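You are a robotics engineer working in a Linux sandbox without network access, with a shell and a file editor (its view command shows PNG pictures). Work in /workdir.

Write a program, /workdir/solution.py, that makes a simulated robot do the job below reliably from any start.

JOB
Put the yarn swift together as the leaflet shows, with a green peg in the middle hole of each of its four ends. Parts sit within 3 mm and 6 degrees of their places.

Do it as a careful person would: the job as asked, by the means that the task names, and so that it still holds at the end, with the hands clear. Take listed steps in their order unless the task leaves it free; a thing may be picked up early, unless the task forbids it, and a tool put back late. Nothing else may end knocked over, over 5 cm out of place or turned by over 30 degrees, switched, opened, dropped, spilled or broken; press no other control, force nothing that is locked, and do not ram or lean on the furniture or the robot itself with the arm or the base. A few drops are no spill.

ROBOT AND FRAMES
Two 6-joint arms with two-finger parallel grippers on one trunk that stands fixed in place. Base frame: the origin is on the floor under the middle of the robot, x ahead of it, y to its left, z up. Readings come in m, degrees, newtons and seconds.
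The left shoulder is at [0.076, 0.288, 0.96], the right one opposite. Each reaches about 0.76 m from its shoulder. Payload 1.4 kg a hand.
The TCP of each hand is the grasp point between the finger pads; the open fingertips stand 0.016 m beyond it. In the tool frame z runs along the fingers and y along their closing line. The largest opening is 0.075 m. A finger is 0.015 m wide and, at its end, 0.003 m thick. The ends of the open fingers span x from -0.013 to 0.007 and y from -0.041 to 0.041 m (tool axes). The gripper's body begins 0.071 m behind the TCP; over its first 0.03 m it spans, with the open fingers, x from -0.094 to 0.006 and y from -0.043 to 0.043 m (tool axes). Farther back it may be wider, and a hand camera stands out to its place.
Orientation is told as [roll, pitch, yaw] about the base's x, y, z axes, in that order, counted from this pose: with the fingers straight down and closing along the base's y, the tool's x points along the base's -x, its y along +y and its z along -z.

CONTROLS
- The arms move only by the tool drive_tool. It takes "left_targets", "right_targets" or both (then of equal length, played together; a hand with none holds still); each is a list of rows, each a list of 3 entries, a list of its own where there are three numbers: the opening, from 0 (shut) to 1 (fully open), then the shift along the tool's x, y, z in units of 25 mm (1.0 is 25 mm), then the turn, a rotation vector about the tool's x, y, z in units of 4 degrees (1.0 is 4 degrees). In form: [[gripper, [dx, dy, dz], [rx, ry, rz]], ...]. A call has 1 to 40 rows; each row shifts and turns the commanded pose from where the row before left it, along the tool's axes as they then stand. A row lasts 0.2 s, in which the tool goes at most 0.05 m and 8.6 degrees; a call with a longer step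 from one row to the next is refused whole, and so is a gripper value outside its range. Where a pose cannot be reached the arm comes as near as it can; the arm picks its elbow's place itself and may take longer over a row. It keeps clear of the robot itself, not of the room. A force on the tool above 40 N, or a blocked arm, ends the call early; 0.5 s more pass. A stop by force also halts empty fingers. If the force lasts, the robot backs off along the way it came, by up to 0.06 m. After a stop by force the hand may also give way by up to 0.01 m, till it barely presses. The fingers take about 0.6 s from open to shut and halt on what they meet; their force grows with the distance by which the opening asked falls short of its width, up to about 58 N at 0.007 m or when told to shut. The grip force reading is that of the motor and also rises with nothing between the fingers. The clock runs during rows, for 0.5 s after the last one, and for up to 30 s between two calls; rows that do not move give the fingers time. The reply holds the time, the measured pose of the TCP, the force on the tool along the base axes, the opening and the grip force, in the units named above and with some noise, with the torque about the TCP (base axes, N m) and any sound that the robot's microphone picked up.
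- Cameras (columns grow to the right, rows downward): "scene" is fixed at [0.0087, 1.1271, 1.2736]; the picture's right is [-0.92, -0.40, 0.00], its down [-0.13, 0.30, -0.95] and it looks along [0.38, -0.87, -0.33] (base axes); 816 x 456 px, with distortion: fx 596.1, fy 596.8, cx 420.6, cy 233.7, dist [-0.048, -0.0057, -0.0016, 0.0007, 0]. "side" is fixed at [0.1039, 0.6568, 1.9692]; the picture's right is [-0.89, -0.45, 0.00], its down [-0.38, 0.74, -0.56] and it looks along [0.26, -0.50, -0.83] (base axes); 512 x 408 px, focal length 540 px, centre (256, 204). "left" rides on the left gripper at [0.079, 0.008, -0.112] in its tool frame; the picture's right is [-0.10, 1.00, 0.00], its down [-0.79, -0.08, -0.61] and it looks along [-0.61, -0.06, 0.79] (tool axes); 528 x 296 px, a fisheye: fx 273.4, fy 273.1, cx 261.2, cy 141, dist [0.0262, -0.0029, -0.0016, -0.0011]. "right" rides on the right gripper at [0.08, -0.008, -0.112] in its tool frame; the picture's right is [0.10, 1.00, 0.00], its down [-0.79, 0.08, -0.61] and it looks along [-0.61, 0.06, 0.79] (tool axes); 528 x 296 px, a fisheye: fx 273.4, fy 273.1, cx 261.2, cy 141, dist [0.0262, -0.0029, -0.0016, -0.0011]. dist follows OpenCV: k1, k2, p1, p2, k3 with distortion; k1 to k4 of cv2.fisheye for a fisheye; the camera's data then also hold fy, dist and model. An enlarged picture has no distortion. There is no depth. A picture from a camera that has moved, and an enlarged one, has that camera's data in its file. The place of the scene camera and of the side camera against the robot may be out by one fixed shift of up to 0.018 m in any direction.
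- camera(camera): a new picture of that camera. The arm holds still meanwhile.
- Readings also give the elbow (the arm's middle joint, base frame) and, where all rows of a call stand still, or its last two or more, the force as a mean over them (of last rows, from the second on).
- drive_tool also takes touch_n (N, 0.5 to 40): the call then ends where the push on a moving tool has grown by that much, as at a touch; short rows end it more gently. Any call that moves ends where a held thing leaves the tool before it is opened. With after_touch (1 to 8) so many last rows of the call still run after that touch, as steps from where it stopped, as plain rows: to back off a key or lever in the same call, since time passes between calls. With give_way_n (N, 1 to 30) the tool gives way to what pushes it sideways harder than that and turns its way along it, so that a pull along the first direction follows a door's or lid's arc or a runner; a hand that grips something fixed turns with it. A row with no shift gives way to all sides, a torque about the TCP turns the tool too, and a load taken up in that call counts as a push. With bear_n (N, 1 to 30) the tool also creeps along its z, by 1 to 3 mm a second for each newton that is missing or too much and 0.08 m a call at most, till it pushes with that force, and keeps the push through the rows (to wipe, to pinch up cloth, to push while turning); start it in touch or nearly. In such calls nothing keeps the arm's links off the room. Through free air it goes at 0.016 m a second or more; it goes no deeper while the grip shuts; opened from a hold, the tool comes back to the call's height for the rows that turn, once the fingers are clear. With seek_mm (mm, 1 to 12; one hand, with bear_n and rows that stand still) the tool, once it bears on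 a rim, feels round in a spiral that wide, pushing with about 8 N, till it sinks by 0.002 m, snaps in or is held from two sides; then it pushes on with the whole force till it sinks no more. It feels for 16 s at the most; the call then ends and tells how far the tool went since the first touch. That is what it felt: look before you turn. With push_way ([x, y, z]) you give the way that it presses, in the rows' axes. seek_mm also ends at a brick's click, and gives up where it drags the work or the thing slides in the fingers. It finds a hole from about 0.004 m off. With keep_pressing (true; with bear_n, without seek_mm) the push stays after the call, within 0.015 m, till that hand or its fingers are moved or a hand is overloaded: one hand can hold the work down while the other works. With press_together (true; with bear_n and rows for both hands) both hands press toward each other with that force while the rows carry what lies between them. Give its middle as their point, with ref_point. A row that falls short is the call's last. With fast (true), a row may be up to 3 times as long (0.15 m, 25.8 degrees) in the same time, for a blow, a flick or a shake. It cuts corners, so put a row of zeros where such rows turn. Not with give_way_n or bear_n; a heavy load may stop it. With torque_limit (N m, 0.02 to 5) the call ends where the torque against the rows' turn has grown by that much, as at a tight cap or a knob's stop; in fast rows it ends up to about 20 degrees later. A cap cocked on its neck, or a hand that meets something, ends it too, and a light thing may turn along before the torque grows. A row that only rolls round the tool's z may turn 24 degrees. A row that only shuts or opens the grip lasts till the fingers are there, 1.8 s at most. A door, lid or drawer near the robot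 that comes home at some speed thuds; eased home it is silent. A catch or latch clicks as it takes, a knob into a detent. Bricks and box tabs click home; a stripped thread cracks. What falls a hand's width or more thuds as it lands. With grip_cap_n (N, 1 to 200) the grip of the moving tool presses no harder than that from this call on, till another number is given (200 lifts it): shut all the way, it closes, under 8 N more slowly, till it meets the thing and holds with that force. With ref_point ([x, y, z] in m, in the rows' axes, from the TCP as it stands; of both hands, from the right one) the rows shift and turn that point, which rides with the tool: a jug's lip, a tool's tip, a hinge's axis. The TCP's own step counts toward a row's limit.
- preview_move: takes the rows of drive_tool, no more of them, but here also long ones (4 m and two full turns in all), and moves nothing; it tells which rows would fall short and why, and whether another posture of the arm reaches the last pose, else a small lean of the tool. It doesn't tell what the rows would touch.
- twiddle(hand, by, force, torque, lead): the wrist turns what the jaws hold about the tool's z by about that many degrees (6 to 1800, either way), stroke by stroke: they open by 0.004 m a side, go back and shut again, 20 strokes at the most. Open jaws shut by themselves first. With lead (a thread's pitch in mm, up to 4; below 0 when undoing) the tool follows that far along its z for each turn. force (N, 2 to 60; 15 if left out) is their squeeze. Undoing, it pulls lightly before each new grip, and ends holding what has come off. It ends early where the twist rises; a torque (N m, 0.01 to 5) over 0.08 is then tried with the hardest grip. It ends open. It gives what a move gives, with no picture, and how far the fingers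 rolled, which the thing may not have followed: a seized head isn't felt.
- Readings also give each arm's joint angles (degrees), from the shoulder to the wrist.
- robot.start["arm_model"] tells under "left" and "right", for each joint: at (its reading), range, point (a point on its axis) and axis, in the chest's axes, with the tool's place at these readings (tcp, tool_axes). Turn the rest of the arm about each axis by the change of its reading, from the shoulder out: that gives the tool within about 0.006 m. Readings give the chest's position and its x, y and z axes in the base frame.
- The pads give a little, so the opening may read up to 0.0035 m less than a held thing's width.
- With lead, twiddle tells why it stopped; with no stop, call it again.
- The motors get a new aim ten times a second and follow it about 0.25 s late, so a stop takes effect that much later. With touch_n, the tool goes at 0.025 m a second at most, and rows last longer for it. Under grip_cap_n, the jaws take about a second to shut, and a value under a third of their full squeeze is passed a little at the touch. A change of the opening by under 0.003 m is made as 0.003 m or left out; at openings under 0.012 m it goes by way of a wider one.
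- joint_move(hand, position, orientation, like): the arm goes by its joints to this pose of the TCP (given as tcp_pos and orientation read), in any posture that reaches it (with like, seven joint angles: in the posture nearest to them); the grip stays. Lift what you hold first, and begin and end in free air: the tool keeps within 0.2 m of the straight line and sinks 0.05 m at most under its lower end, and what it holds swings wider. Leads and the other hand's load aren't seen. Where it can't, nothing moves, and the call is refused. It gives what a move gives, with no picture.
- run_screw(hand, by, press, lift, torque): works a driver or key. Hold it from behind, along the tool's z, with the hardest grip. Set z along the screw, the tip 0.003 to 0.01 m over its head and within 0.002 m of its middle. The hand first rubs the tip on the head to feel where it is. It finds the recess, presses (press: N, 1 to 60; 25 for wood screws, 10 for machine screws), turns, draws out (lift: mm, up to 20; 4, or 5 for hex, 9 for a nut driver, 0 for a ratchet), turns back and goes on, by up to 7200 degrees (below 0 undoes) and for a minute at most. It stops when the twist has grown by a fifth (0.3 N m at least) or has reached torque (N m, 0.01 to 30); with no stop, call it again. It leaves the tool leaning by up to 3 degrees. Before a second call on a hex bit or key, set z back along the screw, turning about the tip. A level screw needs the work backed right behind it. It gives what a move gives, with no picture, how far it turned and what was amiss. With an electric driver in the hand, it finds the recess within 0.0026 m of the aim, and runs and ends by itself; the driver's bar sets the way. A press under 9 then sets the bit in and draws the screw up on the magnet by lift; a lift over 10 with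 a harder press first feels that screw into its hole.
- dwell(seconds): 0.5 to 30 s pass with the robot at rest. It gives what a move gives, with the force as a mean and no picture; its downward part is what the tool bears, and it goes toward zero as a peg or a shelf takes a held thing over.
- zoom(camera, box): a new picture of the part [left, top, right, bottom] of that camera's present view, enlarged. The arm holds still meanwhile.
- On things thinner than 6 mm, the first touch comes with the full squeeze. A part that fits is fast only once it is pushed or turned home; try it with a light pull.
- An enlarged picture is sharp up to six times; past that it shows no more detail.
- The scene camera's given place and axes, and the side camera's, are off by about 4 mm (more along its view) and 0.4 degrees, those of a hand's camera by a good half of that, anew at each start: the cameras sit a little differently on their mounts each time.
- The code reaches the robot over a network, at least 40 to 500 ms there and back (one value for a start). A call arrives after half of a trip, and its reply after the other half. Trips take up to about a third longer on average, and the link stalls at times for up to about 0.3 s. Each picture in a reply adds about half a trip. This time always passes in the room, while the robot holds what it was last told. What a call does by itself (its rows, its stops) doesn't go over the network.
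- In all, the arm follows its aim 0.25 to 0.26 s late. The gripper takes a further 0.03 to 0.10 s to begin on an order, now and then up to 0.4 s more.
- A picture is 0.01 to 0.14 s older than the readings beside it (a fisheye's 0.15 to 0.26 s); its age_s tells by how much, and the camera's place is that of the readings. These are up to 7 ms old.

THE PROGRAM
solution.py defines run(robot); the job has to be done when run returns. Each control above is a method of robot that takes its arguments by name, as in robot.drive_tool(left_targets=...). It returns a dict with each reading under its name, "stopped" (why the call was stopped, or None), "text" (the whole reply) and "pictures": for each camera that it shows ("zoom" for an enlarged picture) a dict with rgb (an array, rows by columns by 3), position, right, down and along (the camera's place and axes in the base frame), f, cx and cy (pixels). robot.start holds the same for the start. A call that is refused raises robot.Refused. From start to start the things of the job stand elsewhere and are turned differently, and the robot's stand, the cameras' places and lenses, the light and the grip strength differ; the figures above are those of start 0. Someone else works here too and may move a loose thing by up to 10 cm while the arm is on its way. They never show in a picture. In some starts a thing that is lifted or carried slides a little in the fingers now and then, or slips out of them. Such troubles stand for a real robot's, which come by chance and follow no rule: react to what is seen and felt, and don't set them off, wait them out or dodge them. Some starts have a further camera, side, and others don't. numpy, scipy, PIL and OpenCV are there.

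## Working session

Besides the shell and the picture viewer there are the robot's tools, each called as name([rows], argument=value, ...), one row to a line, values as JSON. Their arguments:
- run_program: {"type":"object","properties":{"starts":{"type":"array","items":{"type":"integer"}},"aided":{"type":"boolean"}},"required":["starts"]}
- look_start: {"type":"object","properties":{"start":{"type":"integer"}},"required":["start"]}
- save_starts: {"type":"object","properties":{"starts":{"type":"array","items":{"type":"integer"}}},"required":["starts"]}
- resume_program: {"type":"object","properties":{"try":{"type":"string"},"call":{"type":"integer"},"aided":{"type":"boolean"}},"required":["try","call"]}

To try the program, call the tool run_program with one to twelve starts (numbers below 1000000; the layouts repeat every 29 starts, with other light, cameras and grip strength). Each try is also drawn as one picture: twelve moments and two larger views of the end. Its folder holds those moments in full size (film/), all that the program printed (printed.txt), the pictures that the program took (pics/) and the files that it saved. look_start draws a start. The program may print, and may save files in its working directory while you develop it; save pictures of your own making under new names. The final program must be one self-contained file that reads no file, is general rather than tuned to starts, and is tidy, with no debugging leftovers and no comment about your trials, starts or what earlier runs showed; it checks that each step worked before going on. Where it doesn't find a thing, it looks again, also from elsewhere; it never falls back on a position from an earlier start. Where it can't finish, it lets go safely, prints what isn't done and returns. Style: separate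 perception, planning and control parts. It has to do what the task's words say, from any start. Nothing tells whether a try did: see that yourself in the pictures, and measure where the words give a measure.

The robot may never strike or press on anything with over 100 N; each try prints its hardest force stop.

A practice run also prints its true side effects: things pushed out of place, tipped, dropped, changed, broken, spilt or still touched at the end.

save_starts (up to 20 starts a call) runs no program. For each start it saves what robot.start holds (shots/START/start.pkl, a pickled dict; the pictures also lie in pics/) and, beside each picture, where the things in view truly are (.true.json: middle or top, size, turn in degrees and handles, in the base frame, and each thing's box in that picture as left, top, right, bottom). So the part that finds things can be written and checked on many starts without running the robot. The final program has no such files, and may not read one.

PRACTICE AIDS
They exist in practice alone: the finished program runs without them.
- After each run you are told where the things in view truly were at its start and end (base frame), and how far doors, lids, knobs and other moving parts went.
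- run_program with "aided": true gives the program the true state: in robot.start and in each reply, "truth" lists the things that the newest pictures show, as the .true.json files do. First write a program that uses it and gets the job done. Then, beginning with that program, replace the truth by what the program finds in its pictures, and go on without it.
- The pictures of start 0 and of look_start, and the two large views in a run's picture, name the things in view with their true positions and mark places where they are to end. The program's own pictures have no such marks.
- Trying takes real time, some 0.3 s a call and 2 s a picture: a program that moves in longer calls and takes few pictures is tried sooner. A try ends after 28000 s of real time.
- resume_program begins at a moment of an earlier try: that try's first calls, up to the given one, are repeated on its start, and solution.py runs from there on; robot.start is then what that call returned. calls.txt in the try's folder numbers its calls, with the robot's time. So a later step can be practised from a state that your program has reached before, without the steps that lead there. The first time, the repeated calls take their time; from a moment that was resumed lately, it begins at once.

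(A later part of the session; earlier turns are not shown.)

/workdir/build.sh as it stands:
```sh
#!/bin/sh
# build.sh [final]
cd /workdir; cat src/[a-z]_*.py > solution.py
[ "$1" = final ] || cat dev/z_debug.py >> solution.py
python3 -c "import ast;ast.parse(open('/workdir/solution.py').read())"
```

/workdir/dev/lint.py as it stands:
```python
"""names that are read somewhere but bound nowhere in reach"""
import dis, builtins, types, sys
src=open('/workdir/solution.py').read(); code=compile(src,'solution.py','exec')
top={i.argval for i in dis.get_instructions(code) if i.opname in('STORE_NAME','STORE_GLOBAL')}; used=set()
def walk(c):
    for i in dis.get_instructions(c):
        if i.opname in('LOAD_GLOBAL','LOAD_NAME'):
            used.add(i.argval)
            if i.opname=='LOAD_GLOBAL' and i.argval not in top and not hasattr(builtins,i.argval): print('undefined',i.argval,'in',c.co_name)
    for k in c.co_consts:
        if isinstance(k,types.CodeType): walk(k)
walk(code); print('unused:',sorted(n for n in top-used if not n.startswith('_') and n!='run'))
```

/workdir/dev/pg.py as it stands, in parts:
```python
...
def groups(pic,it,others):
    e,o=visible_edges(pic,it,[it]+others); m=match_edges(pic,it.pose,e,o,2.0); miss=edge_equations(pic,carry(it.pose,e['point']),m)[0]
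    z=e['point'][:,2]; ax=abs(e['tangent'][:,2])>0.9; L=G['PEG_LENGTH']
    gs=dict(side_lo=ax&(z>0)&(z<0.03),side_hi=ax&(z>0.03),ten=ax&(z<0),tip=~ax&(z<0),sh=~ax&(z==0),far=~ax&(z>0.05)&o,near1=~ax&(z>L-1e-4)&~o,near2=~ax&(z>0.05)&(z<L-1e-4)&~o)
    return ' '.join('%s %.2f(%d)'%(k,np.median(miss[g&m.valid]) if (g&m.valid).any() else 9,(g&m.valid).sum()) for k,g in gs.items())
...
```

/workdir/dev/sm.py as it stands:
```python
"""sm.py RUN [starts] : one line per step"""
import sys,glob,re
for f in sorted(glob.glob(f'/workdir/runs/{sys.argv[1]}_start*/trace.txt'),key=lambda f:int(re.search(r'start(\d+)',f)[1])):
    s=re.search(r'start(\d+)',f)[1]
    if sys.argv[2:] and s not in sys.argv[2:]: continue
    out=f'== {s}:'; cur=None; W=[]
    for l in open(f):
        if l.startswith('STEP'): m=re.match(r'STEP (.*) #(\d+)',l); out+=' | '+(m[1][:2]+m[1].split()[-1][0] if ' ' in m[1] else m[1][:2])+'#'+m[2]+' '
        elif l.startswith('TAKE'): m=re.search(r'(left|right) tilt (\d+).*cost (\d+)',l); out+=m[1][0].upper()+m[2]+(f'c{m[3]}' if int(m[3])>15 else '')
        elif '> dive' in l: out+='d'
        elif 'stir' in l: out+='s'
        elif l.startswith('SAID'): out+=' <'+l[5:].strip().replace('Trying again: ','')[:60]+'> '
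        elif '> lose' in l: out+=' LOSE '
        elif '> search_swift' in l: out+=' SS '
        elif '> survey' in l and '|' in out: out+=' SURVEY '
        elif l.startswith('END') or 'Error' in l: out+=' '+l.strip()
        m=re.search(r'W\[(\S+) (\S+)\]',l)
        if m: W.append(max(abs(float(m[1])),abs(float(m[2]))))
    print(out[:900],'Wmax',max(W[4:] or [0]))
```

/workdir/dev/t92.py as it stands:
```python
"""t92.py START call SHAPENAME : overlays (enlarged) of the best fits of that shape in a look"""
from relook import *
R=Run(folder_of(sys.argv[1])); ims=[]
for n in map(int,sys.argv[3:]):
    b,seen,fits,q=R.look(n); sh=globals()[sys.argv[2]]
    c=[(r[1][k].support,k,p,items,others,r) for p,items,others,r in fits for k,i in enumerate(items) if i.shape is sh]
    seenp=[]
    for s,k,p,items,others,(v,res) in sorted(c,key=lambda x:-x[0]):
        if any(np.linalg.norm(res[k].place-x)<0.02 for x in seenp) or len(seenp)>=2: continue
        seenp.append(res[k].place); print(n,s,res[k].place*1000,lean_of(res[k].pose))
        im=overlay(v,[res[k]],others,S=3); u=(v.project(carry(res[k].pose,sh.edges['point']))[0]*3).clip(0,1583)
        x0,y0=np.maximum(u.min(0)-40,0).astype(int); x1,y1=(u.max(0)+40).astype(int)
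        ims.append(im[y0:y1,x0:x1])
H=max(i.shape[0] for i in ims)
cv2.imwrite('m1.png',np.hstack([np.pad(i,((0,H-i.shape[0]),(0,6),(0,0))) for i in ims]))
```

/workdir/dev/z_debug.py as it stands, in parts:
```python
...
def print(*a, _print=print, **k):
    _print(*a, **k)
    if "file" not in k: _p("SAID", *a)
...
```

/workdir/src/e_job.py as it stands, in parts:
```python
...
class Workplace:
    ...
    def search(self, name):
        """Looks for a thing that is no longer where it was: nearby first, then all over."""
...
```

```bash
cd /workdir; awk '/^STEP fourth/,/^STEP third/' runs/058_start148/trace.txt | grep -v "jaw" | awk '/> plug_in/{p=1} p' | sed 's/ft[0-9]* \|ba[0-9]* \|di[0-9]* //g; s/lag\[[^]]*\]//' | cut -c1-150 | head -100
```

```text
   > plug_in
  #295 r p199 p497 lo90 up98 W[1 2] h40.1 m[1.1 0.0] l0.6 t0.0 above40.3 dt[0.26 -0.09]
     nudge err[-0.5 0.2 -0.2]  F[-0 0 0] w14.6
  #297 r p197 p495 lo89 up99 W[1 2] h22.4 m[-0.0 0.7] l0.2 t0.0 above22.6 dt[0.25 -0.10]
     nudge err[-0.3 0.5 -1.1]  F[0 -1 1] w14.6
  #299 r p199 p497 lo91 up99 W[1 1] h17.3 m[0.7 2.1] l0.3 t0.0 above17.5 dt[0.26 -0.04]
     nudge err[-0.1 0.6 0.2]  F[0 1 -1] w14.6
  #301 r p199 p492 lo90 up99 W[1 2] h18.7 m[0.8 1.7] l0.3 t0.0 above19.1 dt[0.27 -0.15]
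     nudge err[-0.5 0.5 1.3]  F[4 2 -1] w14.6
  #303 r p199 p498 lo89 up97 W[0 3] h19.6 m[0.8 0.1] l0.3 t0.0 above19.9 dt[0.19 -0.08]
     nudge err[-0.1 -1.1 -0.4]  F[-0 -0 -1] w14.6
  #305 r p199 p495 lo94 up99 W[1 1] h18.6 m[0.1 0.6] l0.2 t0.0 above18.8 dt[0.36 -0.10]
     nudge err[0.7 0.4 1.5]  F[-0 2 1] w14.6
  #307 r p199 p493 lo92 up99 W[1 1] h17.3 m[1.5 1.3] l0.4 t0.0 above17.4 dt[0.33 -0.07]
     nudge err[-0.8 -0.5 -1.1]  F[-1 -1 0] w14.6
  #309 r p199 p494 lo90 up99 W[1 2] h17.2 m[-0.5 0.6] l0.1 t0.0 above17.5 dt[0.37 -0.15]
     nudge err[-0.3 0.2 1.1]  F[-0 0 1] w14.6
  #311 r p199 p498 lo91 up99 W[-0 2] h16.7 m[0.7 0.6] l0.1 t0.0 above16.9 dt[0.37 -0.06]
     nudge err[0.0 -0.1 1.0]  F[0 -1 1] w14.6
  #313 r p199 p497 lo91 up99 W[-0 2] h16.7 m[0.7 0.6] l0.1 t0.0 above16.9 dt[0.38 -0.08]
     nudge err[0.1 -0.3 0.8]  F[0 1 2] w14.6
  #315 r p199 p495 lo91 up99 W[-0 2] h16.6 m[0.7 0.5] l0.1 t0.0 above16.7 dt[0.37 -0.02]
     nudge err[-0.0 -0.6 0.9]  F[0 0 3] w14.6
  #317 r p199 p494 lo93 up99 W[-0 2] h16.6 m[0.6 0.5] l0.3 t0.0 above16.6 dt[0.37 -0.00]
     nudge err[0.3 0.2 1.0]  F[-1 0 1] w14.6
  #319 r p199 p494 lo92 up98 W[-0 2] h16.5 m[0.6 0.5] l0.2 t0.0 above16.4 dt[0.42 0.06]
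     nudge err[0.5 -0.8 0.9]  F[0 0 3] w14.6
  #321 r p199 p494 lo97 up98 W[0 2] h16.4 m[0.5 0.4] l0.0 t0.0 above16.3 dt[0.36 0.15]
     nudge err[0.1 -0.4 0.9]  F[0 0 4] w14.6
  #323 r p199 p497 lo94 up98 W[0 2] h16.2 m[0.6 0.4] l0.1 t0.0 above16.0 dt[0.36 0.16]
     nudge err[-0.1 0.0 0.8]  F[0 -0 5] w14.6
  #325 r p199 p496 lo94 up99 W[1 2] h16.1 m[0.5 0.4] l0.2 t0.0 above15.8 dt[0.41 0.23]
     nudge err[-0.6 0.2 -0.1]  F[-0 -1 3] w14.6
  #327 r p199 p497 lo91 up99 W[0 2] h16.2 m[0.3 0.3] l0.3 t0.0 above15.7 dt[0.41 0.34]
     nudge err[-0.7 -0.3 0.0]  F[-1 -1 2] w14.6
  #330 r p199 p495 lo88 up99 W[-0 2] h18.9 m[-2.8 0.9] l0.3 t0.0 above19.4 dt[0.41 -0.19]
    sound_out [-0.9 0.4] droop [0.0] [0.6 0.2 -0.9][0.0 -0.0 -0.0]
  #331 r p199 p496 lo91 up99 W[-0 2] h18.9 m[-2.7 1.0] l0.3 t0.0 above19.3 dt[0.42 -0.20]
     nudge err[-1.1 -1.5 -0.9]  F[-0 -1 0] w14.6
  #333 r p199 p497 lo96 up99 W[0 1] h16.9 m[-1.1 1.3] l0.5 t0.0 above17.3 dt[0.40 -0.17]
     nudge err[-0.1 0.1 0.7]  F[1 1 -0] w14.6
  #335 r p199 p496 lo94 up97 W[1 1] h18.5 m[1.7 1.0] l0.7 t0.0 above18.7 dt[0.37 -0.09]
     nudge err[0.7 0.5 -0.6]  F[-1 -0 -1] w14.6
  #337 r p199 p496 lo96 up99 W[1 1] h17.2 m[2.5 1.3] l0.3 t0.0 above17.4 dt[0.37 -0.13]
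     nudge err[-0.4 -0.1 0.6]  F[0 1 -0] w14.6
  #339 r p199 p493 lo91 up98 W[1 1] h18.1 m[0.9 0.5] l0.2 t0.0 above18.5 dt[0.39 -0.12]
     nudge err[-0.7 -0.9 1.1]  F[-0 1 1] w14.6
  #341 r p199 p497 lo94 up99 W[1 1] h16.4 m[0.6 0.4] l0.4 t0.0 above16.2 dt[0.44 0.15]
     nudge err[-0.1 -0.9 1.4]  F[2 3 3] w14.6
  #343 r p199 p498 lo96 up99 W[1 1] h16.3 m[0.6 0.5] l0.3 t0.0 above16.1 dt[0.40 0.15]
     nudge err[-0.8 -0.3 1.1]  F[-1 -1 2] w14.6
  #345 r p199 p498 lo92 up99 W[-0 2] h16.3 m[0.5 0.4] l0.2 t0.0 above16.2 dt[0.44 0.12]
     nudge err[-0.1 -1.3 1.1]  F[0 -0 3] w14.6
  #347 r p196 p496 lo99 up99 W[1 1] h16.2 m[0.6 0.4] l0.3 t0.0 above15.9 dt[0.43 0.17] spin-1.0
     nudge err[-1.2 -0.2 1.2]  F[-1 -1 2] w14.6
  #349 r p199 p498 lo92 up98 W[0 1] h16.2 m[0.5 0.3] l0.3 t0.0 above15.9 dt[0.49 0.22] spin-1.0
     nudge err[0.1 -0.7 1.3]  F[-2 -2 2] w14.6
  #351 r p199 p498 lo97 up99 W[0 1] h16.2 m[0.4 0.3] l0.5 t0.0 above16.1 dt[0.45 0.17] spin-1.1
     nudge err[0.6 -1.0 0.9]  F[1 1 4] w14.6
  #353 r p199 p498 lo99 up99 W[1 1] h16.1 m[0.4 0.4] l0.5 t0.0 above15.7 dt[0.47 0.29] spin-1.1
     nudge err[-0.6 -0.2 0.0]  F[-2 -1 2] w14.6
  #355 r p196 p497 lo91 up98 W[0 1] h16.2 m[0.3 0.3] l0.5 t0.0 above15.8 dt[0.47 0.26] spin-1.2
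     nudge err[-0.6 -0.5 -0.0]  F[-1 -1 3] w14.6
  #358 r p199 p498 lo88 up99 W[-0 2] h18.4 m[-2.2 0.4] l0.4 t0.0 above19.0 dt[0.43 -0.23] spin-1.3
    sound_out [0.0 0.4] droop [0.0] [0.0 0.0 0.0][0.0 0.0 -0.0]
  #359 r p199 p496 lo90 up99 W[-0 2] h18.4 m[-2.2 0.4] l0.4 t0.0 above18.9 dt[0.44 -0.24] spin-1.3
     nudge err[-0.5 -0.9 0.5]  F[2 1 0] w14.6
  #361 r p197 p497 lo93 up98 W[0 2] h18.1 m[0.2 0.2] l0.3 t0.0 above18.6 dt[0.41 -0.20] spin-1.3
     nudge err[-0.6 -1.1 1.0]  F[-1 -0 2] w14.6
  #363 r p199 p497 lo94 up99 W[0 1] h16.1 m[0.1 0.4] l0.6 t0.0 above15.9 dt[0.46 0.17] spin-1.3
     nudge err[-1.0 -0.1 1.5]  F[-0 1 2] w14.6
  #365 r p199 p499 lo92 up99 W[0 2] h16.1 m[0.1 0.2] l0.1 t0.0 above15.7 dt[0.41 0.22] spin-1.3
     nudge err[-0.5 -1.6 0.9]  F[-2 -1 2] w14.6
  #367 r p199 p497 lo97 up99 W[0 1] h15.9 m[0.2 0.2] l0.2 t0.0 above15.5 dt[0.42 0.31] spin-1.4
     nudge err[-0.6 0.1 -4.8]  F[-0 -1 1] w14.6
  #369 r p498 lo95 up99 W[-0 1] h8.5 m[-0.3 0.3] l0.5 t0.0 above9.1 dt[0.33 -0.25] spin-1.5
     nudge err[0.5 -0.4 1.6]  F[1 1 1] w14.6
  #371 r p199 p499 lo99 up99 W[-0 2] h6.9 m[0.1 0.2] l0.3 t0.0 above7.4 dt[0.36 -0.19] spin-1.5
     nudge err[-0.3 -0.2 -1.0]  F[0 -1 -0] w14.6
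  #373 r p495 lo98 up99 W[-0 2] h2.9 m[0.0 0.2] l0.2 t0.0 above3.4 dt[0.41 -0.20] spin-1.6
     nudge err[-0.0 -0.3 1.5]  F[0 1 1] w14.6
  #375 r p485 lo98 up96 W[-1 2] h1.4 m[-0.2 0.1] l0.2 t0.0 above1.8 dt[0.35 -0.17] spin-1.5
     nudge err[-0.3 -0.5 0.9]  F[1 -1 0] w14.6
  #377 r p498 lo98 up96 W[-1 2] h0.3 m[0.1 0.2] l0.4 t0.0 above0.7 dt[0.35 -0.19] spin-1.6
   > let_go
   > ease_off
  #380 l p299 lo99 up96 W[0 2] h0.5 m[1.0 -0.2] l2.5 t0.0 above0.5 dt[-0.06 0.08] spin-1.3
   > let_go
  #384 r p199 p496 lo99 up99 W[0 1] h0.6 m[-0.1 -0.1] l0.6 t0.0 spin-1.2
STEP third peg #384 seat [0.502 -0.062 0.788] yaw -61 errors [-0.1 -0.2 0.2 1.0 1.3 8.4][4 5 1] [-0.3 0.3 0.0 -0.3 0.0 0.3][2 -0 3]
```

```bash
cd /workdir; cat > dev/t94.py <<'EOF'
"""t94.py RUNGLOB : looks per plug_in, and those at the rim"""
import glob,re,sys,numpy as np
R=[]
for f in sorted(glob.glob(f'/workdir/runs/{sys.argv[1]}_start*/trace.txt')):
    cur=None
    for l in open(f):
        if '> plug_in' in l: cur=[]; R.append((f[14:-10],cur))
        elif l.startswith(('STEP','SAID','   > ')): cur=None
        elif cur is not None:
            m=re.search(r'#(\d+) .* h(\S+) m\[(\S+) (\S+)\]',l)
            if m: cur.append([float(x) for x in m.groups()])
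n=[len(c) for f,c in R]; rim=[sum(15<x[1]<17 for x in c) for f,c in R]
print(len(R),'looks',np.percentile(n,[50,75,90,97,100]),'rim',np.percentile(rim,[50,75,90,97,100]))
for (f,c),r in zip(R,rim):
    if r>=7: print(f,int(c[0][0]),r,' '.join('%.1f[%.1f %.1f]'%tuple(x[1:]) for x in c if 13<x[1]<17)[:330])
EOF
python3 dev/t94.py '05[458]'
```

```text
144 looks [12.   15.   18.   31.84 61.  ] rim [ 2.   3.   3.7  5.  21. ]
058_start148 295 21 16.7[0.7 0.6] 16.7[0.7 0.6] 16.6[0.7 0.5] 16.6[0.6 0.5] 16.5[0.6 0.5] 16.4[0.5 0.4] 16.2[0.6 0.4] 16.1[0.5 0.4] 16.2[0.3 0.3] 16.9[-1.1 1.3] 16.4[0.6 0.4] 16.3[0.6 0.5] 16.3[0.5 0.4] 16.2[0.6 0.4] 16.2[0.5 0.3] 16.2[0.4 0.3] 16.1[0.4 0.4] 16.2[0.3 0.3] 16.1[0.1 0.4] 16.1[0.1 0.2] 15.9[0.2 0.2]
```

```bash
cd /workdir; cat >> dev/t94.py <<'EOF'
for (f,c) in R:
    if len(c)>=22: print(f,int(c[0][0]),len(c),' '.join('%.1f'%x[1] for x in c)[:330])
EOF
python3 dev/t94.py '05[458]' | tail -n +3; ./build.sh; python3 dev/lint.py
```

```text
054_start105 183 29 38.4 22.4 16.7 18.1 18.7 18.4 15.6 14.3 11.2 9.6 7.9 6.8 6.4 6.1 5.9 5.0 4.9 4.7 4.6 4.5 4.5 4.4 4.3 4.2 4.1 4.0 3.8 3.8 3.7
054_start105 395 33 40.4 23.4 16.8 17.5 17.5 18.6 17.7 18.8 17.5 17.6 18.6 21.9 17.9 18.6 19.6 19.7 18.1 18.0 18.5 17.6 17.4 19.5 17.4 18.3 20.2 20.0 16.4 16.2 12.4 9.1 6.0 3.0 2.1
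055_start126 261 61 43.0 22.5 19.7 19.2 19.1 17.7 18.6 17.1 18.9 15.4 14.4 14.2 14.2 14.1 14.1 14.1 14.1 14.1 14.2 14.1 14.0 14.5 14.1 14.4 14.1 14.4 14.2 14.1 14.2 14.1 14.2 14.1 14.1 14.1 14.1 14.0 14.1 14.1 14.0 14.1 14.0 14.0 14.0 14.0 14.0 14.6 14.0 14.2 14.1 14.0 14.1 14.1 14.2 14.0 14.1 14.7 14.8 8.8 5.9 2.5 0.5
055_start126 499 39 41.9 41.9 23.0 22.9 18.2 18.3 21.7 21.3 18.4 18.8 18.3 18.1 19.5 19.4 18.0 18.2 20.3 20.1 20.2 20.3 19.3 19.5 17.4 20.6 20.0 17.1 20.1 20.1 16.9 20.2 18.5 16.5 15.3 13.4 10.7 8.7 5.6 3.1 0.0
055_start131 241 44 41.9 23.2 18.7 16.5 15.3 13.9 13.8 14.0 14.0 13.9 13.9 13.6 13.9 13.9 13.7 14.2 13.6 14.0 13.9 13.6 14.0 13.9 13.9 13.9 13.6 14.0 14.9 14.0 14.7 16.4 16.5 14.1 9.0 6.7 4.9 4.2 4.2 4.1 4.3 4.5 3.6 3.6 3.5 -0.1
058_start127 303 25 40.8 20.9 19.7 19.3 17.8 17.9 17.2 15.1 14.0 11.0 8.6 5.4 4.6 3.5 2.8 2.7 2.7 2.7 2.5 2.5 2.5 2.4 2.3 2.1 2.1
058_start148 295 42 40.1 22.4 17.3 18.7 19.6 18.6 17.3 17.2 16.7 16.7 16.6 16.6 16.5 16.4 16.2 16.1 16.2 18.9 18.9 16.9 18.5 17.2 18.1 16.4 16.3 16.3 16.2 16.2 16.2 16.1 16.2 18.4 18.4 18.1 16.1 16.1 15.9 8.5 6.9 2.9 1.4 0.3
unused: []
```

run_program(starts=[155,156,157,158,159,160,161,162,163,174,175,176], aided=true)

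```text
start 155: the program ran to its end; ended at 603 s after 355 calls; force stops 0; side effects: none; picture: runs/059_start155/film.png
truly, at the start (base frame, m): swift base middle [0.35, -0.062, 0.77], turned -98.0 degrees; dark cross foot middle [0.388, 0.149, 0.763], turned 1.0 degrees; bearing disc middle [0.538, -0.352, 0.752], turned 51.0 degrees; swift arm middle [0.387, 0.229, 0.763], turned 1.0 degrees; swift arm middle [0.386, 0.309, 0.763], turned 1.0 degrees; green yarn peg middle [0.32, -0.353, 0.798], turned -85.0 degrees; green yarn peg middle [0.329, -0.452, 0.798], turned -85.0 degrees; green yarn peg middle [0.419, -0.344, 0.798], turned -85.0 degrees; green yarn peg middle [0.428, -0.444, 0.798], turned -85.0 degrees; swift peg board middle [0.425, -0.404, 0.752], turned -85.0 degrees; swift bar board middle [0.387, 0.229, 0.747], turned -89.0 degrees; yarn swift leaflet middle [0.684, 0.0, 0.873], turned -85.0 degrees
truly, at the end (base frame, m): swift base middle [0.35, -0.063, 0.77], turned -98.0 degrees; dark cross foot middle [0.35, -0.063, 0.749], turned -8.0 degrees; bearing disc middle [0.35, -0.063, 0.764], turned 116.0 degrees; swift arm middle [0.349, -0.063, 0.779], turned -98.0 degrees; swift arm middle [0.349, -0.063, 0.779], turned -8.0 degrees; green yarn peg middle [0.453, -0.078, 0.822], turned -49.0 degrees; green yarn peg middle [0.335, -0.167, 0.822], turned -34.0 degrees; green yarn peg middle [0.364, 0.041, 0.822], turned -30.0 degrees; green yarn peg middle [0.245, -0.049, 0.822], turned -19.0 degrees; swift bar board middle [0.387, 0.229, 0.747], turned -89.0 degrees; swift peg board middle [0.423, -0.403, 0.752], turned -85.0 degrees
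truly, parts that move: closet door slides from 0 (shut) to 880 (open) mm: 880 at the start, 880 to 880 on the way, 880 at the end
The yarn swift is together.

start 156: the program ran to its end; ended at 679 s after 426 calls; force stops 0; side effects: none; picture: runs/059_start156/film.png
truly, at the start (base frame, m): swift base middle [0.575, -0.043, 0.77], turned -118.0 degrees; dark cross foot middle [0.569, 0.204, 0.763], turned 4.0 degrees; bearing disc middle [0.775, -0.391, 0.746], turned 41.0 degrees; swift arm middle [0.563, 0.283, 0.763], turned 4.0 degrees; swift arm middle [0.558, 0.363, 0.763], turned 4.0 degrees; green yarn peg middle [0.442, -0.311, 0.798], turned -92.0 degrees; green yarn peg middle [0.439, -0.411, 0.798], turned -92.0 degrees; green yarn peg middle [0.542, -0.315, 0.798], turned -92.0 degrees; green yarn peg middle [0.539, -0.415, 0.798], turned -92.0 degrees; closet door middle [0.427, -0.766, 1.056], slid to 0.88 (shut 0.0, open 0.88); swift bar board middle [0.563, 0.283, 0.747], turned -86.0 degrees; swift peg board middle [0.54, -0.375, 0.752], turned -92.0 degrees
truly, at the end (base frame, m): swift base middle [0.499, -0.046, 0.77], turned -180.0 degrees; dark cross foot middle [0.499, -0.046, 0.749], turned -90.0 degrees; bearing disc middle [0.499, -0.046, 0.764], turned 92.0 degrees; swift arm middle [0.499, -0.046, 0.779], turned 0.0 degrees; swift arm middle [0.499, -0.046, 0.779], turned -90.0 degrees; green yarn peg middle [0.499, 0.059, 0.822], turned -46.0 degrees; green yarn peg middle [0.604, -0.047, 0.822], turned -30.0 degrees; green yarn peg middle [0.394, -0.046, 0.822], turned -32.0 degrees; green yarn peg middle [0.498, -0.151, 0.822], turned -63.0 degrees; swift peg board middle [0.539, -0.374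, 0.752], turned -92.0 degrees; swift bar board middle [0.563, 0.283, 0.747], turned -86.0 degrees
truly, parts that move: closet door slides from 0 (shut) to 880 (open) mm: 880 at the start, 880 to 880 on the way, 880 at the end
Trying again: the left hand was stopped (stopped in row 10 (left hand): the held thing left the tool; the commanded pose is now the measured one).
The yarn swift is together.

start 157: the program ran to its end; ended at 564 s after 383 calls; force stops 0; side effects: none; picture: runs/059_start157/film.png
truly, at the start (base frame, m): swift base middle [0.438, 0.037, 0.77], turned 10.0 degrees; dark cross foot middle [0.436, 0.238, 0.763], turned 0.0 degrees; bearing disc middle [0.606, -0.195, 0.752], turned 154.0 degrees; swift arm middle [0.435, 0.318, 0.763], turned 0.0 degrees; swift arm middle [0.435, 0.398, 0.763], turned 0.0 degrees; green yarn peg middle [0.355, -0.27, 0.798], turned -85.0 degrees; green yarn peg middle [0.363, -0.369, 0.798], turned -85.0 degrees; green yarn peg middle [0.455, -0.262, 0.798], turned -85.0 degrees; green yarn peg middle [0.462, -0.361, 0.798], turned -85.0 degrees; swift peg board middle [0.459, -0.321, 0.752], turned -85.0 degrees; swift bar board middle [0.435, 0.318, 0.747], turned -90.0 degrees
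truly, at the end (base frame, m): swift base middle [0.441, 0.04, 0.77], turned 10.0 degrees; dark cross foot middle [0.441, 0.04, 0.749], turned -80.0 degrees; bearing disc middle [0.441, 0.04, 0.764], turned -154.0 degrees; swift arm middle [0.441, 0.04, 0.779], turned 11.0 degrees; swift arm middle [0.441, 0.04, 0.779], turned -79.0 degrees; green yarn peg middle [0.545, 0.059, 0.822], turned 19.0 degrees; green yarn peg middle [0.46, -0.064, 0.822], turned -48.0 degrees; green yarn peg middle [0.422, 0.143, 0.822], turned -4.0 degrees; green yarn peg middle [0.338, 0.02, 0.822], turned -30.0 degrees; swift bar board middle [0.435, 0.318, 0.747], turned -90.0 degrees; swift peg board middle [0.458, -0.322, 0.752], turned -86.0 degrees; closet door middle [0.327, -0.716, 1.056], slid to 0.88 (shut 0.0, open 0.88)
truly, parts that move: closet door slides from 0 (shut) to 880 (open) mm: 880 at the start, 880 to 880 on the way, 880 at the end
The yarn swift is together.

start 158: the program ran to its end; ended at 639 s after 406 calls; force stops 0; side effects: none; picture: runs/059_start158/film.png
truly, at the start (base frame, m): swift base middle [0.446, 0.01, 0.77], turned 0.0 degrees; dark cross foot middle [0.488, 0.238, 0.763], turned 2.0 degrees; bearing disc middle [0.609, -0.168, 0.749], turned -88.0 degrees; swift arm middle [0.469, 0.337, 0.763], turned -173.0 degrees; swift arm middle [0.483, 0.398, 0.763], turned 2.0 degrees; green yarn peg middle [0.417, -0.242, 0.798], turned -93.0 degrees; green yarn peg middle [0.412, -0.342, 0.798], turned -93.0 degrees; green yarn peg middle [0.517, -0.247, 0.798], turned -93.0 degrees; green yarn peg middle [0.512, -0.347, 0.798], turned -93.0 degrees; swift peg board middle [0.514, -0.307, 0.752], turned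 -93.0 degrees; swift bar board middle [0.486, 0.318, 0.747], turned -88.0 degrees
truly, at the end (base frame, m): swift base middle [0.461, 0.037, 0.77], turned 2.0 degrees; dark cross foot middle [0.461, 0.038, 0.749], turned -88.0 degrees; bearing disc middle [0.462, 0.037, 0.764], turned -31.0 degrees; swift arm middle [0.462, 0.037, 0.779], turned -88.0 degrees; swift arm middle [0.462, 0.037, 0.779], turned 1.0 degrees; green yarn peg middle [0.363, -0.02, 0.756], turned 155.0 degrees; green yarn peg middle [0.477, 0.085, 0.796], turned -148.0 degrees; green yarn peg middle [0.466, -0.067, 0.822], turned 149.0 degrees; green yarn peg middle [0.357, 0.035, 0.822], turned -48.0 degrees; swift bar board middle [0.486, 0.318, 0.747], turned -88.0 degrees; swift peg board middle [0.512, -0.307, 0.752], turned -93.0 degrees; closet door middle [0.377, -0.716, 1.056], slid to 0.88 (shut 0.0, open 0.88)
truly, parts that move: closet door slides from 0 (shut) to 880 (open) mm: 880 at the start, 880 to 880 on the way, 880 at the end
Trying again: the swift is not where it was.
Not finished: the fourth peg is out of reach. Not in place: third peg, fourth peg.

start 159: the program ran to its end; ended at 1124 s after 568 calls; force stops 0; side effects: swift peg on the floor; picture: runs/059_start159/film.png
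truly, at the start (base frame, m): swift base middle [0.497, 0.041, 0.77], turned -12.0 degrees; dark cross foot middle [0.495, 0.349, 0.763], turned 2.0 degrees; bearing disc middle [0.669, -0.235, 0.752], turned -48.0 degrees; swift arm middle [0.492, 0.429, 0.763], turned 2.0 degrees; swift arm middle [0.489, 0.509, 0.763], turned 2.0 degrees; green yarn peg middle [0.41, -0.138, 0.798], turned -92.0 degrees; green yarn peg middle [0.407, -0.238, 0.798], turned -92.0 degrees; green yarn peg middle [0.51, -0.141, 0.798], turned -92.0 degrees; green yarn peg middle [0.507, -0.241, 0.798], turned -92.0 degrees; closet door middle [0.377, -0.616, 1.056], slid to 0.88 (shut 0.0, open 0.88); swift bar board middle [0.492, 0.429, 0.747], turned -88.0 degrees; swift peg board middle [0.508, -0.201, 0.752], turned -92.0 degrees
truly, at the end (base frame, m): swift base middle [0.405, 0.051, 0.77], turned -44.0 degrees; dark cross foot middle [0.405, 0.052, 0.749], turned 46.0 degrees; bearing disc middle [0.405, 0.051, 0.764], turned 33.0 degrees; swift arm middle [0.405, 0.051, 0.779], turned -107.0 degrees; swift arm middle [0.405, 0.051, 0.779], turned -17.0 degrees; green yarn peg middle [0.505, 0.021, 0.822], turned -96.0 degrees; green yarn peg middle [0.153, 0.113, 0.027], turned -136.0 degrees; green yarn peg middle [0.435, 0.152, 0.822], turned -98.0 degrees; green yarn peg middle [0.374, -0.049, 0.822], turned -75.0 degrees; closet door middle [0.377, -0.616, 1.056], slid to 0.88 (shut 0.0, open 0.88); swift bar board middle [0.492, 0.429, 0.747], turned -88.0 degrees; swift peg board middle [0.506, -0.201, 0.752], turned -92.0 degrees
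truly, parts that move: closet door slides from 0 (shut) to 880 (open) mm: 880 at the start, 880 to 880 on the way, 880 at the end
Not finished: could not find the fourth peg. Not in place: first peg, fourth peg.

start 160: the program ran to its end; ended at 573 s after 406 calls; force stops 0; side effects: none; picture: runs/059_start160/film.png
truly, at the start (base frame, m): swift base middle [0.457, 0.047, 0.77], turned 34.0 degrees; dark cross foot middle [0.448, 0.243, 0.763], turned 5.0 degrees; bearing disc middle [0.66, -0.242, 0.746], turned 127.0 degrees; swift arm middle [0.417, 0.33, 0.763], turned 11.0 degrees; swift arm middle [0.433, 0.403, 0.763], turned 5.0 degrees; green yarn peg middle [0.355, -0.255, 0.798], turned -90.0 degrees; green yarn peg middle [0.355, -0.355, 0.798], turned -90.0 degrees; green yarn peg middle [0.455, -0.255, 0.798], turned -90.0 degrees; green yarn peg middle [0.455, -0.355, 0.798], turned -90.0 degrees; swift peg board middle [0.455, -0.315, 0.752], turned -90.0 degrees; swift bar board middle [0.441, 0.323, 0.747], turned -85.0 degrees
truly, at the end (base frame, m): swift base middle [0.404, -0.046, 0.77], turned 0.0 degrees; dark cross foot middle [0.404, -0.046, 0.749], turned -90.0 degrees; bearing disc middle [0.404, -0.046, 0.764], turned 171.0 degrees; swift arm middle [0.404, -0.046, 0.779], turned 0.0 degrees; swift arm middle [0.404, -0.046, 0.779], turned -90.0 degrees; green yarn peg middle [0.405, 0.059, 0.822], turned -44.0 degrees; green yarn peg middle [0.403, -0.151, 0.822], turned -58.0 degrees; green yarn peg middle [0.509, -0.045, 0.822], turned -60.0 degrees; green yarn peg middle [0.299, -0.046, 0.822], turned -29.0 degrees; swift bar board middle [0.441, 0.323, 0.747], turned -85.0 degrees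; swift peg board middle [0.453, -0.315, 0.752], turned -90.0 degrees; closet door middle [0.327, -0.716, 1.056], slid to 0.88 (shut 0.0, open 0.88)
truly, parts that move: closet door slides from 0 (shut) to 880 (open) mm: 880 at the start, 880 to 880 on the way, 880 at the end
The yarn swift is together.

start 161: the program ran to its end; ended at 732 s after 403 calls; force stops 0; side effects: none; picture: runs/059_start161/film.png
truly, at the start (base frame, m): swift base middle [0.466, 0.01, 0.77], turned -158.0 degrees; dark cross foot middle [0.402, 0.288, 0.763], turned 5.0 degrees; bearing disc middle [0.549, -0.11, 0.746], turned 18.0 degrees; swift arm middle [0.503, 0.375, 0.762], turned -1.0 degrees; swift arm middle [0.389, 0.448, 0.763], turned 5.0 degrees; green yarn peg middle [0.305, -0.205, 0.798], turned -90.0 degrees; green yarn peg middle [0.305, -0.305, 0.798], turned -90.0 degrees; green yarn peg middle [0.405, -0.205, 0.798], turned -90.0 degrees; green yarn peg middle [0.405, -0.305, 0.798], turned -90.0 degrees; swift peg board middle [0.405, -0.265, 0.752], turned -90.0 degrees; swift bar board middle [0.396, 0.368, 0.747], turned -85.0 degrees
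truly, at the end (base frame, m): swift base middle [0.356, 0.016, 0.77], turned -90.0 degrees; dark cross foot middle [0.356, 0.016, 0.749], turned 0.0 degrees; bearing disc middle [0.356, 0.016, 0.764], turned 18.0 degrees; swift arm middle [0.356, 0.016, 0.779], turned -91.0 degrees; swift arm middle [0.355, 0.016, 0.779], turned -1.0 degrees; green yarn peg middle [0.25, 0.017, 0.822], turned 13.0 degrees; green yarn peg middle [0.354, -0.089, 0.822], turned -60.0 degrees; green yarn peg middle [0.357, 0.121, 0.822], turned -46.0 degrees; green yarn peg middle [0.46, 0.015, 0.822], turned -42.0 degrees; swift bar board middle [0.396, 0.368, 0.747], turned -85.0 degrees; swift peg board middle [0.403, -0.266, 0.752], turned -90.0 degrees; closet door middle [0.277, -0.666, 1.056], slid to 0.88 (shut 0.0, open 0.88)
truly, parts that move: closet door slides from 0 (shut) to 880 (open) mm: 880 at the start, 880 to 880 on the way, 880 at the end
The yarn swift is together.

start 162: the program ran to its end; ended at 653 s after 423 calls; force stops 0; side effects: none; picture: runs/059_start162/film.png
truly, at the start (base frame, m): swift base middle [0.598, 0.077, 0.77], turned -75.0 degrees; dark cross foot middle [0.528, 0.355, 0.763], turned 14.0 degrees; bearing disc middle [0.655, -0.209, 0.752], turned 101.0 degrees; swift arm middle [0.508, 0.433, 0.763], turned 14.0 degrees; swift arm middle [0.488, 0.51, 0.763], turned 14.0 degrees; green yarn peg middle [0.396, -0.145, 0.798], turned -93.0 degrees; green yarn peg middle [0.39, -0.245, 0.798], turned -93.0 degrees; green yarn peg middle [0.496, -0.151, 0.798], turned -93.0 degrees; green yarn peg middle [0.49, -0.251, 0.798], turned -93.0 degrees; swift peg board middle [0.492, -0.211, 0.752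], turned -93.0 degrees; swift bar board middle [0.508, 0.433, 0.747], turned -76.0 degrees
truly, at the end (base frame, m): swift base middle [0.419, 0.047, 0.77], turned -45.0 degrees; dark cross foot middle [0.419, 0.047, 0.749], turned 45.0 degrees; bearing disc middle [0.42, 0.047, 0.764], turned 130.0 degrees; swift arm middle [0.419, 0.047, 0.779], turned -46.0 degrees; swift arm middle [0.419, 0.047, 0.779], turned 44.0 degrees; green yarn peg middle [0.346, 0.123, 0.822], turned -66.0 degrees; green yarn peg middle [0.345, -0.026, 0.822], turned -65.0 degrees; green yarn peg middle [0.495, 0.121, 0.822], turned -48.0 degrees; green yarn peg middle [0.493, -0.028, 0.822], turned -67.0 degrees; closet door middle [0.377, -0.616, 1.056], slid to 0.88 (shut 0.0, open 0.88); swift peg board middle [0.491, -0.212, 0.752], turned -93.0 degrees; swift bar board middle [0.508, 0.433, 0.747], turned -76.0 degrees
truly, parts that move: closet door slides from 0 (shut) to 880 (open) mm: 880 at the start, 880 to 880 on the way, 880 at the end
The yarn swift is together.

start 163: the program ran to its end; ended at 519 s after 358 calls; force stops 0; side effects: none; picture: runs/059_start163/film.png
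truly, at the start (base frame, m): swift base middle [0.512, 0.088, 0.77], turned 123.0 degrees; dark cross foot middle [0.465, 0.332, 0.763], turned 4.0 degrees; bearing disc middle [0.548, -0.249, 0.752], turned 4.0 degrees; swift arm middle [0.459, 0.412, 0.763], turned 4.0 degrees; swift arm middle [0.454, 0.491, 0.763], turned 4.0 degrees; green yarn peg middle [0.373, -0.153, 0.798], turned -96.0 degrees; green yarn peg middle [0.362, -0.252, 0.798], turned -96.0 degrees; green yarn peg middle [0.473, -0.164, 0.798], turned -96.0 degrees; green yarn peg middle [0.462, -0.263, 0.798], turned -96.0 degrees; swift peg board middle [0.466, -0.223, 0.752], turned -96.0 degrees; swift bar board middle [0.459, 0.412, 0.747], turned -86.0 degrees
truly, at the end (base frame, m): swift base middle [0.407, 0.046, 0.77], turned 120.0 degrees; dark cross foot middle [0.407, 0.045, 0.749], turned 30.0 degrees; bearing disc middle [0.408, 0.045, 0.764], turned 33.0 degrees; swift arm middle [0.407, 0.046, 0.779], turned -60.0 degrees; swift arm middle [0.407, 0.046, 0.779], turned 29.0 degrees; green yarn peg middle [0.356, 0.137, 0.822], turned -69.0 degrees; green yarn peg middle [0.459, -0.045, 0.822], turned -82.0 degrees; green yarn peg middle [0.499, 0.098, 0.822], turned -52.0 degrees; green yarn peg middle [0.316, -0.005, 0.822], turned -52.0 degrees; closet door middle [0.327, -0.616, 1.056], slid to 0.88 (shut 0.0, open 0.88); swift bar board middle [0.459, 0.412, 0.747], turned -86.0 degrees; swift peg board middle [0.464, -0.224, 0.752], turned -96.0 degrees
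truly, parts that move: closet door slides from 0 (shut) to 880 (open) mm: 880 at the start, 880 to 880 on the way, 880 at the end
The yarn swift is together.

start 174: the program ran to its end; ended at 390 s after 127 calls; force stops 0; side effects: none; picture: runs/059_start174/film.png
truly, at the start (base frame, m): swift base middle [0.494, -0.008, 0.77], turned -12.0 degrees; dark cross foot middle [0.486, 0.196, 0.763], turned -14.0 degrees; bearing disc middle [0.653, -0.287, 0.752], turned -36.0 degrees; swift arm middle [0.505, 0.273, 0.763], turned -14.0 degrees; swift arm middle [0.524, 0.351, 0.763], turned -14.0 degrees; green yarn peg middle [0.411, -0.324, 0.798], turned -84.0 degrees; green yarn peg middle [0.421, -0.423, 0.798], turned -84.0 degrees; green yarn peg middle [0.51, -0.313, 0.798], turned -84.0 degrees; green yarn peg middle [0.521, -0.412, 0.798], turned -84.0 degrees; swift peg board middle [0.516, -0.373, 0.752], turned -84.0 degrees; swift bar board middle [0.505, 0.273, 0.747], turned -104.0 degrees
truly, at the end (base frame, m): swift base middle [0.494, -0.008, 0.77], turned -12.0 degrees; dark cross foot middle [0.486, 0.196, 0.763], turned -14.0 degrees; bearing disc middle [0.653, -0.287, 0.752], turned -36.0 degrees; swift arm middle [0.505, 0.273, 0.763], turned -14.0 degrees; swift arm middle [0.524, 0.351, 0.763], turned -14.0 degrees; green yarn peg middle [0.411, -0.324, 0.798], turned -84.0 degrees; green yarn peg middle [0.421, -0.423, 0.798], turned -84.0 degrees; green yarn peg middle [0.51, -0.313, 0.798], turned -84.0 degrees; green yarn peg middle [0.521, -0.412, 0.798], turned -84.0 degrees; swift bar board middle [0.505, 0.273, 0.747], turned -104.0 degrees; swift peg board middle [0.516, -0.373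, 0.752], turned -84.0 degrees; closet door middle [0.377, -0.766, 1.056], slid to 0.88 (shut 0.0, open 0.88)
truly, parts that move: closet door slides from 0 (shut) to 880 (open) mm: 880 at the start, 880 to 880 on the way, 880 at the end
Not finished: could not find the cross foot. Not in place: base, cross foot, lower arm, upper arm, first peg, second peg, third peg, fourth peg, disc.

start 175: the program ran to its end; ended at 717 s after 362 calls; force stops 0; side effects: none; picture: runs/059_start175/film.png
truly, at the start (base frame, m): swift base middle [0.441, -0.059, 0.77], turned 149.0 degrees; dark cross foot middle [0.459, 0.229, 0.763], turned 2.0 degrees; bearing disc middle [0.55, -0.354, 0.752], turned -74.0 degrees; swift arm middle [0.539, 0.32, 0.763], turned 6.0 degrees; swift arm middle [0.453, 0.388, 0.763], turned 2.0 degrees; green yarn peg middle [0.354, -0.231, 0.798], turned -98.0 degrees; green yarn peg middle [0.34, -0.33, 0.798], turned -98.0 degrees; green yarn peg middle [0.453, -0.245, 0.798], turned -98.0 degrees; green yarn peg middle [0.439, -0.344, 0.798], turned -98.0 degrees; swift peg board middle [0.444, -0.305, 0.752], turned -98.0 degrees; swift bar board middle [0.456, 0.309, 0.747], turned -88.0 degrees
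truly, at the end (base frame, m): swift base middle [0.39, -0.015, 0.77], turned 105.0 degrees; dark cross foot middle [0.39, -0.015, 0.749], turned 15.0 degrees; bearing disc middle [0.39, -0.014, 0.764], turned 15.0 degrees; swift arm middle [0.39, -0.015, 0.779], turned -74.0 degrees; swift arm middle [0.39, -0.015, 0.779], turned 15.0 degrees; green yarn peg middle [0.362, 0.086, 0.822], turned -61.0 degrees; green yarn peg middle [0.418, -0.116, 0.822], turned -64.0 degrees; green yarn peg middle [0.491, 0.012, 0.822], turned -68.0 degrees; green yarn peg middle [0.289, -0.042, 0.822], turned -36.0 degrees; swift peg board middle [0.442, -0.306, 0.752], turned -98.0 degrees; swift bar board middle [0.456, 0.309, 0.747], turned -88.0 degrees; closet door middle [0.327, -0.716, 1.056], slid to 0.88 (shut 0.0, open 0.88)
truly, parts that move: closet door slides from 0 (shut) to 880 (open) mm: 880 at the start, 880 to 880 on the way, 880 at the end
The yarn swift is together.

start 176: the program ran to its end; ended at 710 s after 401 calls; force stops 0; side effects: none; picture: runs/059_start176/film.png
truly, at the start (base frame, m): swift base middle [0.541, 0.052, 0.77], turned 13.0 degrees; dark cross foot middle [0.491, 0.337, 0.763], turned 1.0 degrees; bearing disc middle [0.57, -0.18, 0.752], turned 65.0 degrees; swift arm middle [0.49, 0.417, 0.763], turned 1.0 degrees; swift arm middle [0.488, 0.497, 0.763], turned 1.0 degrees; green yarn peg middle [0.402, -0.13, 0.798], turned -91.0 degrees; green yarn peg middle [0.4, -0.23, 0.798], turned -91.0 degrees; green yarn peg middle [0.502, -0.132, 0.798], turned -91.0 degrees; green yarn peg middle [0.5, -0.232, 0.798], turned -91.0 degrees; closet door middle [0.377, -0.616, 1.056], slid to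 0.88 (shut 0.0, open 0.88); swift bar board middle [0.49, 0.417, 0.747], turned -89.0 degrees; swift peg board middle [0.501, -0.192, 0.752], turned -91.0 degrees
truly, at the end (base frame, m): swift base middle [0.423, 0.048, 0.77], turned -45.0 degrees; dark cross foot middle [0.423, 0.049, 0.749], turned 45.0 degrees; bearing disc middle [0.424, 0.049, 0.764], turned 67.0 degrees; swift arm middle [0.423, 0.048, 0.779], turned -45.0 degrees; swift arm middle [0.423, 0.048, 0.779], turned 45.0 degrees; green yarn peg middle [0.498, 0.121, 0.822], turned -61.0 degrees; green yarn peg middle [0.498, -0.026, 0.822], turned -74.0 degrees; green yarn peg middle [0.349, 0.122, 0.822], turned -58.0 degrees; green yarn peg middle [0.349, -0.026, 0.822], turned -58.0 degrees; closet door middle [0.377, -0.616, 1.056], slid to 0.88 (shut 0.0, open 0.88); swift bar board middle [0.49, 0.417, 0.747], turned -89.0 degrees; swift peg board middle [0.499, -0.192, 0.752], turned -91.0 degrees
truly, parts that move: closet door slides from 0 (shut) to 880 (open) mm: 880 at the start, 880 to 880 on the way, 880 at the end
Trying again: the left hand was stopped (stopped in row 7 (left hand): the held thing left the tool; the commanded pose is now the measured one).
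The yarn swift is together.
```

```bash
cd /workdir; python3 dev/sm.py 059; head -14 runs/059_start174/trace.txt | cut -c1-250; cd dev; python3 t92.py 174 FOOT 6 12 18
```

```text
== 155: | crf#12 L15d | di#44 R15c20d | loa#75 L15ds | upa#110 L15d | sep#136 R20 | fop#176 R20L35 | fip#245 R28L35 | thp#300 R20L20 <The yarn swift is together.>  END real 1345s cpu 103s calls 355 Wmax 3.0
== 156: | ba#21 R25 | crf#42 L35dsd | di#91  LOSE  LOSE R47c152R22c21d | loa#153 L25ds | upa#182 L35 <the left hand was stopped (stopped in row 10 (left hand): th>  LOSE L35d | fop#227 R35 | sep#263 R35L20 | fip#322 R42L42 | thp#367 R20L20 <The yarn swift is together.>  END real 1400s cpu 122s calls 426 Wmax 8.0
== 157: | crf#12 L15d | di#44 R28c23d | loa#77 L15d | upa#104 L15d | thp#146 R35 | sep#182 R42c19L42 | fip#237 R28L35 | fop#316 R20L20 <The yarn swift is together.>  END real 1265s cpu 100s calls 383 Wmax 4.0
== 158: | crf#12 L15d | di#47 R28c32d | loa#86 L15d | upa#119 L15ds | fop#152 R35 | thp#202 R35L20 | sep#261 R35L35 | fip#332 R20L20 <the swift is not where it was.>  SS  LOSE  LOSE  SS  | fop#402  <Not finished: the fourth peg is out of reach. Not in place: >  END real 1408s cpu 128s calls 406 Wmax 3.0
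== 159: | ba#15 L15 | crf#35 L15d | di#71  LOSE R42L22c21d | loa#134 L15d | upa#165 L15d | thp#195 L35 | sep#244 L42c28R42 | fop#308 R35L42 | fip#368 R20L20 LOSE  | fop#434  SURVEY  <Not finished: could not find the fourth peg. Not in place: f>  END real 2008s cpu 173s calls 568 Wmax 9.0
== 160: | ba#15 R15 | crf#34 L15d | di#71 R28c47d | loa#102 L15ds | upa#131 L15d | fip#173 R20 | fop#213 R28L42 | thp#280 R20L20 | sep#335 R28L42 <The yarn swift is together.>  END real 1300s cpu 100s calls 406 Wmax 5.0
== 161: | ba#12 R15 | crf#32 L15dsd | di#79 R22c21d | loa#108 L15d | upa#134 L15d | fop#162 R28 | sep#196 R35L10 | fip#261 R20L35 | thp#340 R10L10 <The yarn swift is together.>  END real 1630s cpu 110s calls 403 Wmax 5.0
== 162: | ba#15 L35 | crf#35 L15d | di#63  LOSE R42L22c21ds | loa#130 L15d | upa#166 L15d | sep#198 R20 | fop#236 R42c25L42 | thp#301 R20L20 | fip#356 R20L20 <The yarn swift is together.>  END real 1367s cpu 114s calls 423 Wmax 4.0
== 163: | ba#12 L15 | crf#31 L15d | di#62 R15c21d | loa#91 L15d | upa#123 L15d | fip#153 R28 | fop#193 R42c17L42 | sep#250 R20L20 | thp#303 R20L20 <The yarn swift is together.>  END real 1153s cpu 96s calls 358 Wmax 2.0
== 174: <Not finished: could not find the cross foot. Not in place: b>  END real 384s cpu 55s calls 127 Wmax 201.0
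== 175: | ba#15 L15 | crf#37 L15d | di#71 R15c20d | loa#106 L15ds | upa#137 L15d | sep#167 R20 | fip#205 R28L42 | fop#254 R20L20 | thp#305 R20L28 <The yarn swift is together.>  END real 1453s cpu 105s calls 362 Wmax 3.0
== 176: | ba#12 L15 | crf#31 L15d | di#60 R22c30d | loa#105 L15 <the left hand was stopped (stopped in row 7 (left hand): the>  LOSE L15d | upa#144 L15d | thp#174 L28 | sep#223 R42c30L35 | fip#277 R28L20 | fop#332 R20L20 <The yarn swift is together.>  END real 1548s cpu 103s calls 401 Wmax 7.0
   > survey
  #3 r B194 p199 p299 p398 p490 W[-1 -8]
      B1[0.515 -0.381 0.746]y5l0.0 p1[0.518 -0.421 0.764]y-0l0.4 p2[0.419 -0.430 0.764]y-0l0.2 p3[0.411 -0.330 0.764]y-0l0.3 p4[0.510 -0.321 0.764]y0l0.3
  #6 l B293 ba76 lo99 up89 W[5 1]
      B2[0.510 0.274 0.746]y-13l0.1 ba[0.493 0.196 0.763]y-13l0.0 lo[0.510 0.274 0.763]y-13l0.1 up[0.528 0.352 0.763]y-13l0.0
  #9 r p486 W[-3 -2]
      
  #12 l ba66 lo97 up99 W[1 -4]
      
  #15 r p199 p296 p399 p496 di96 W[-3 -3]
      di[0.649 -0.290 0.752]y-0l0.1
  #18 l ba66 lo99 up96 W[2 -1]
      
  #21 r p197 p497 di95 W[-3 -3]
6 0.9948529411764706 [491.75 193.91 759.3 ] 0.024884166976144484
6 0.7241463414634146 [440.97 206.39 758.83] 0.44774245450680034
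12 0.9433823529411764 [489.3  189.72 759.3 ] 0.4762753204238101
12 0.774585464125213 [498.92 -15.22 750.85] 0.02463141008682611
18 0.6921978021978021 [504.94 189.68 760.17] 0.840306076726646
18 0.6528846153846154 [490.13  -5.5  753.29] 0.2573298682795663
```

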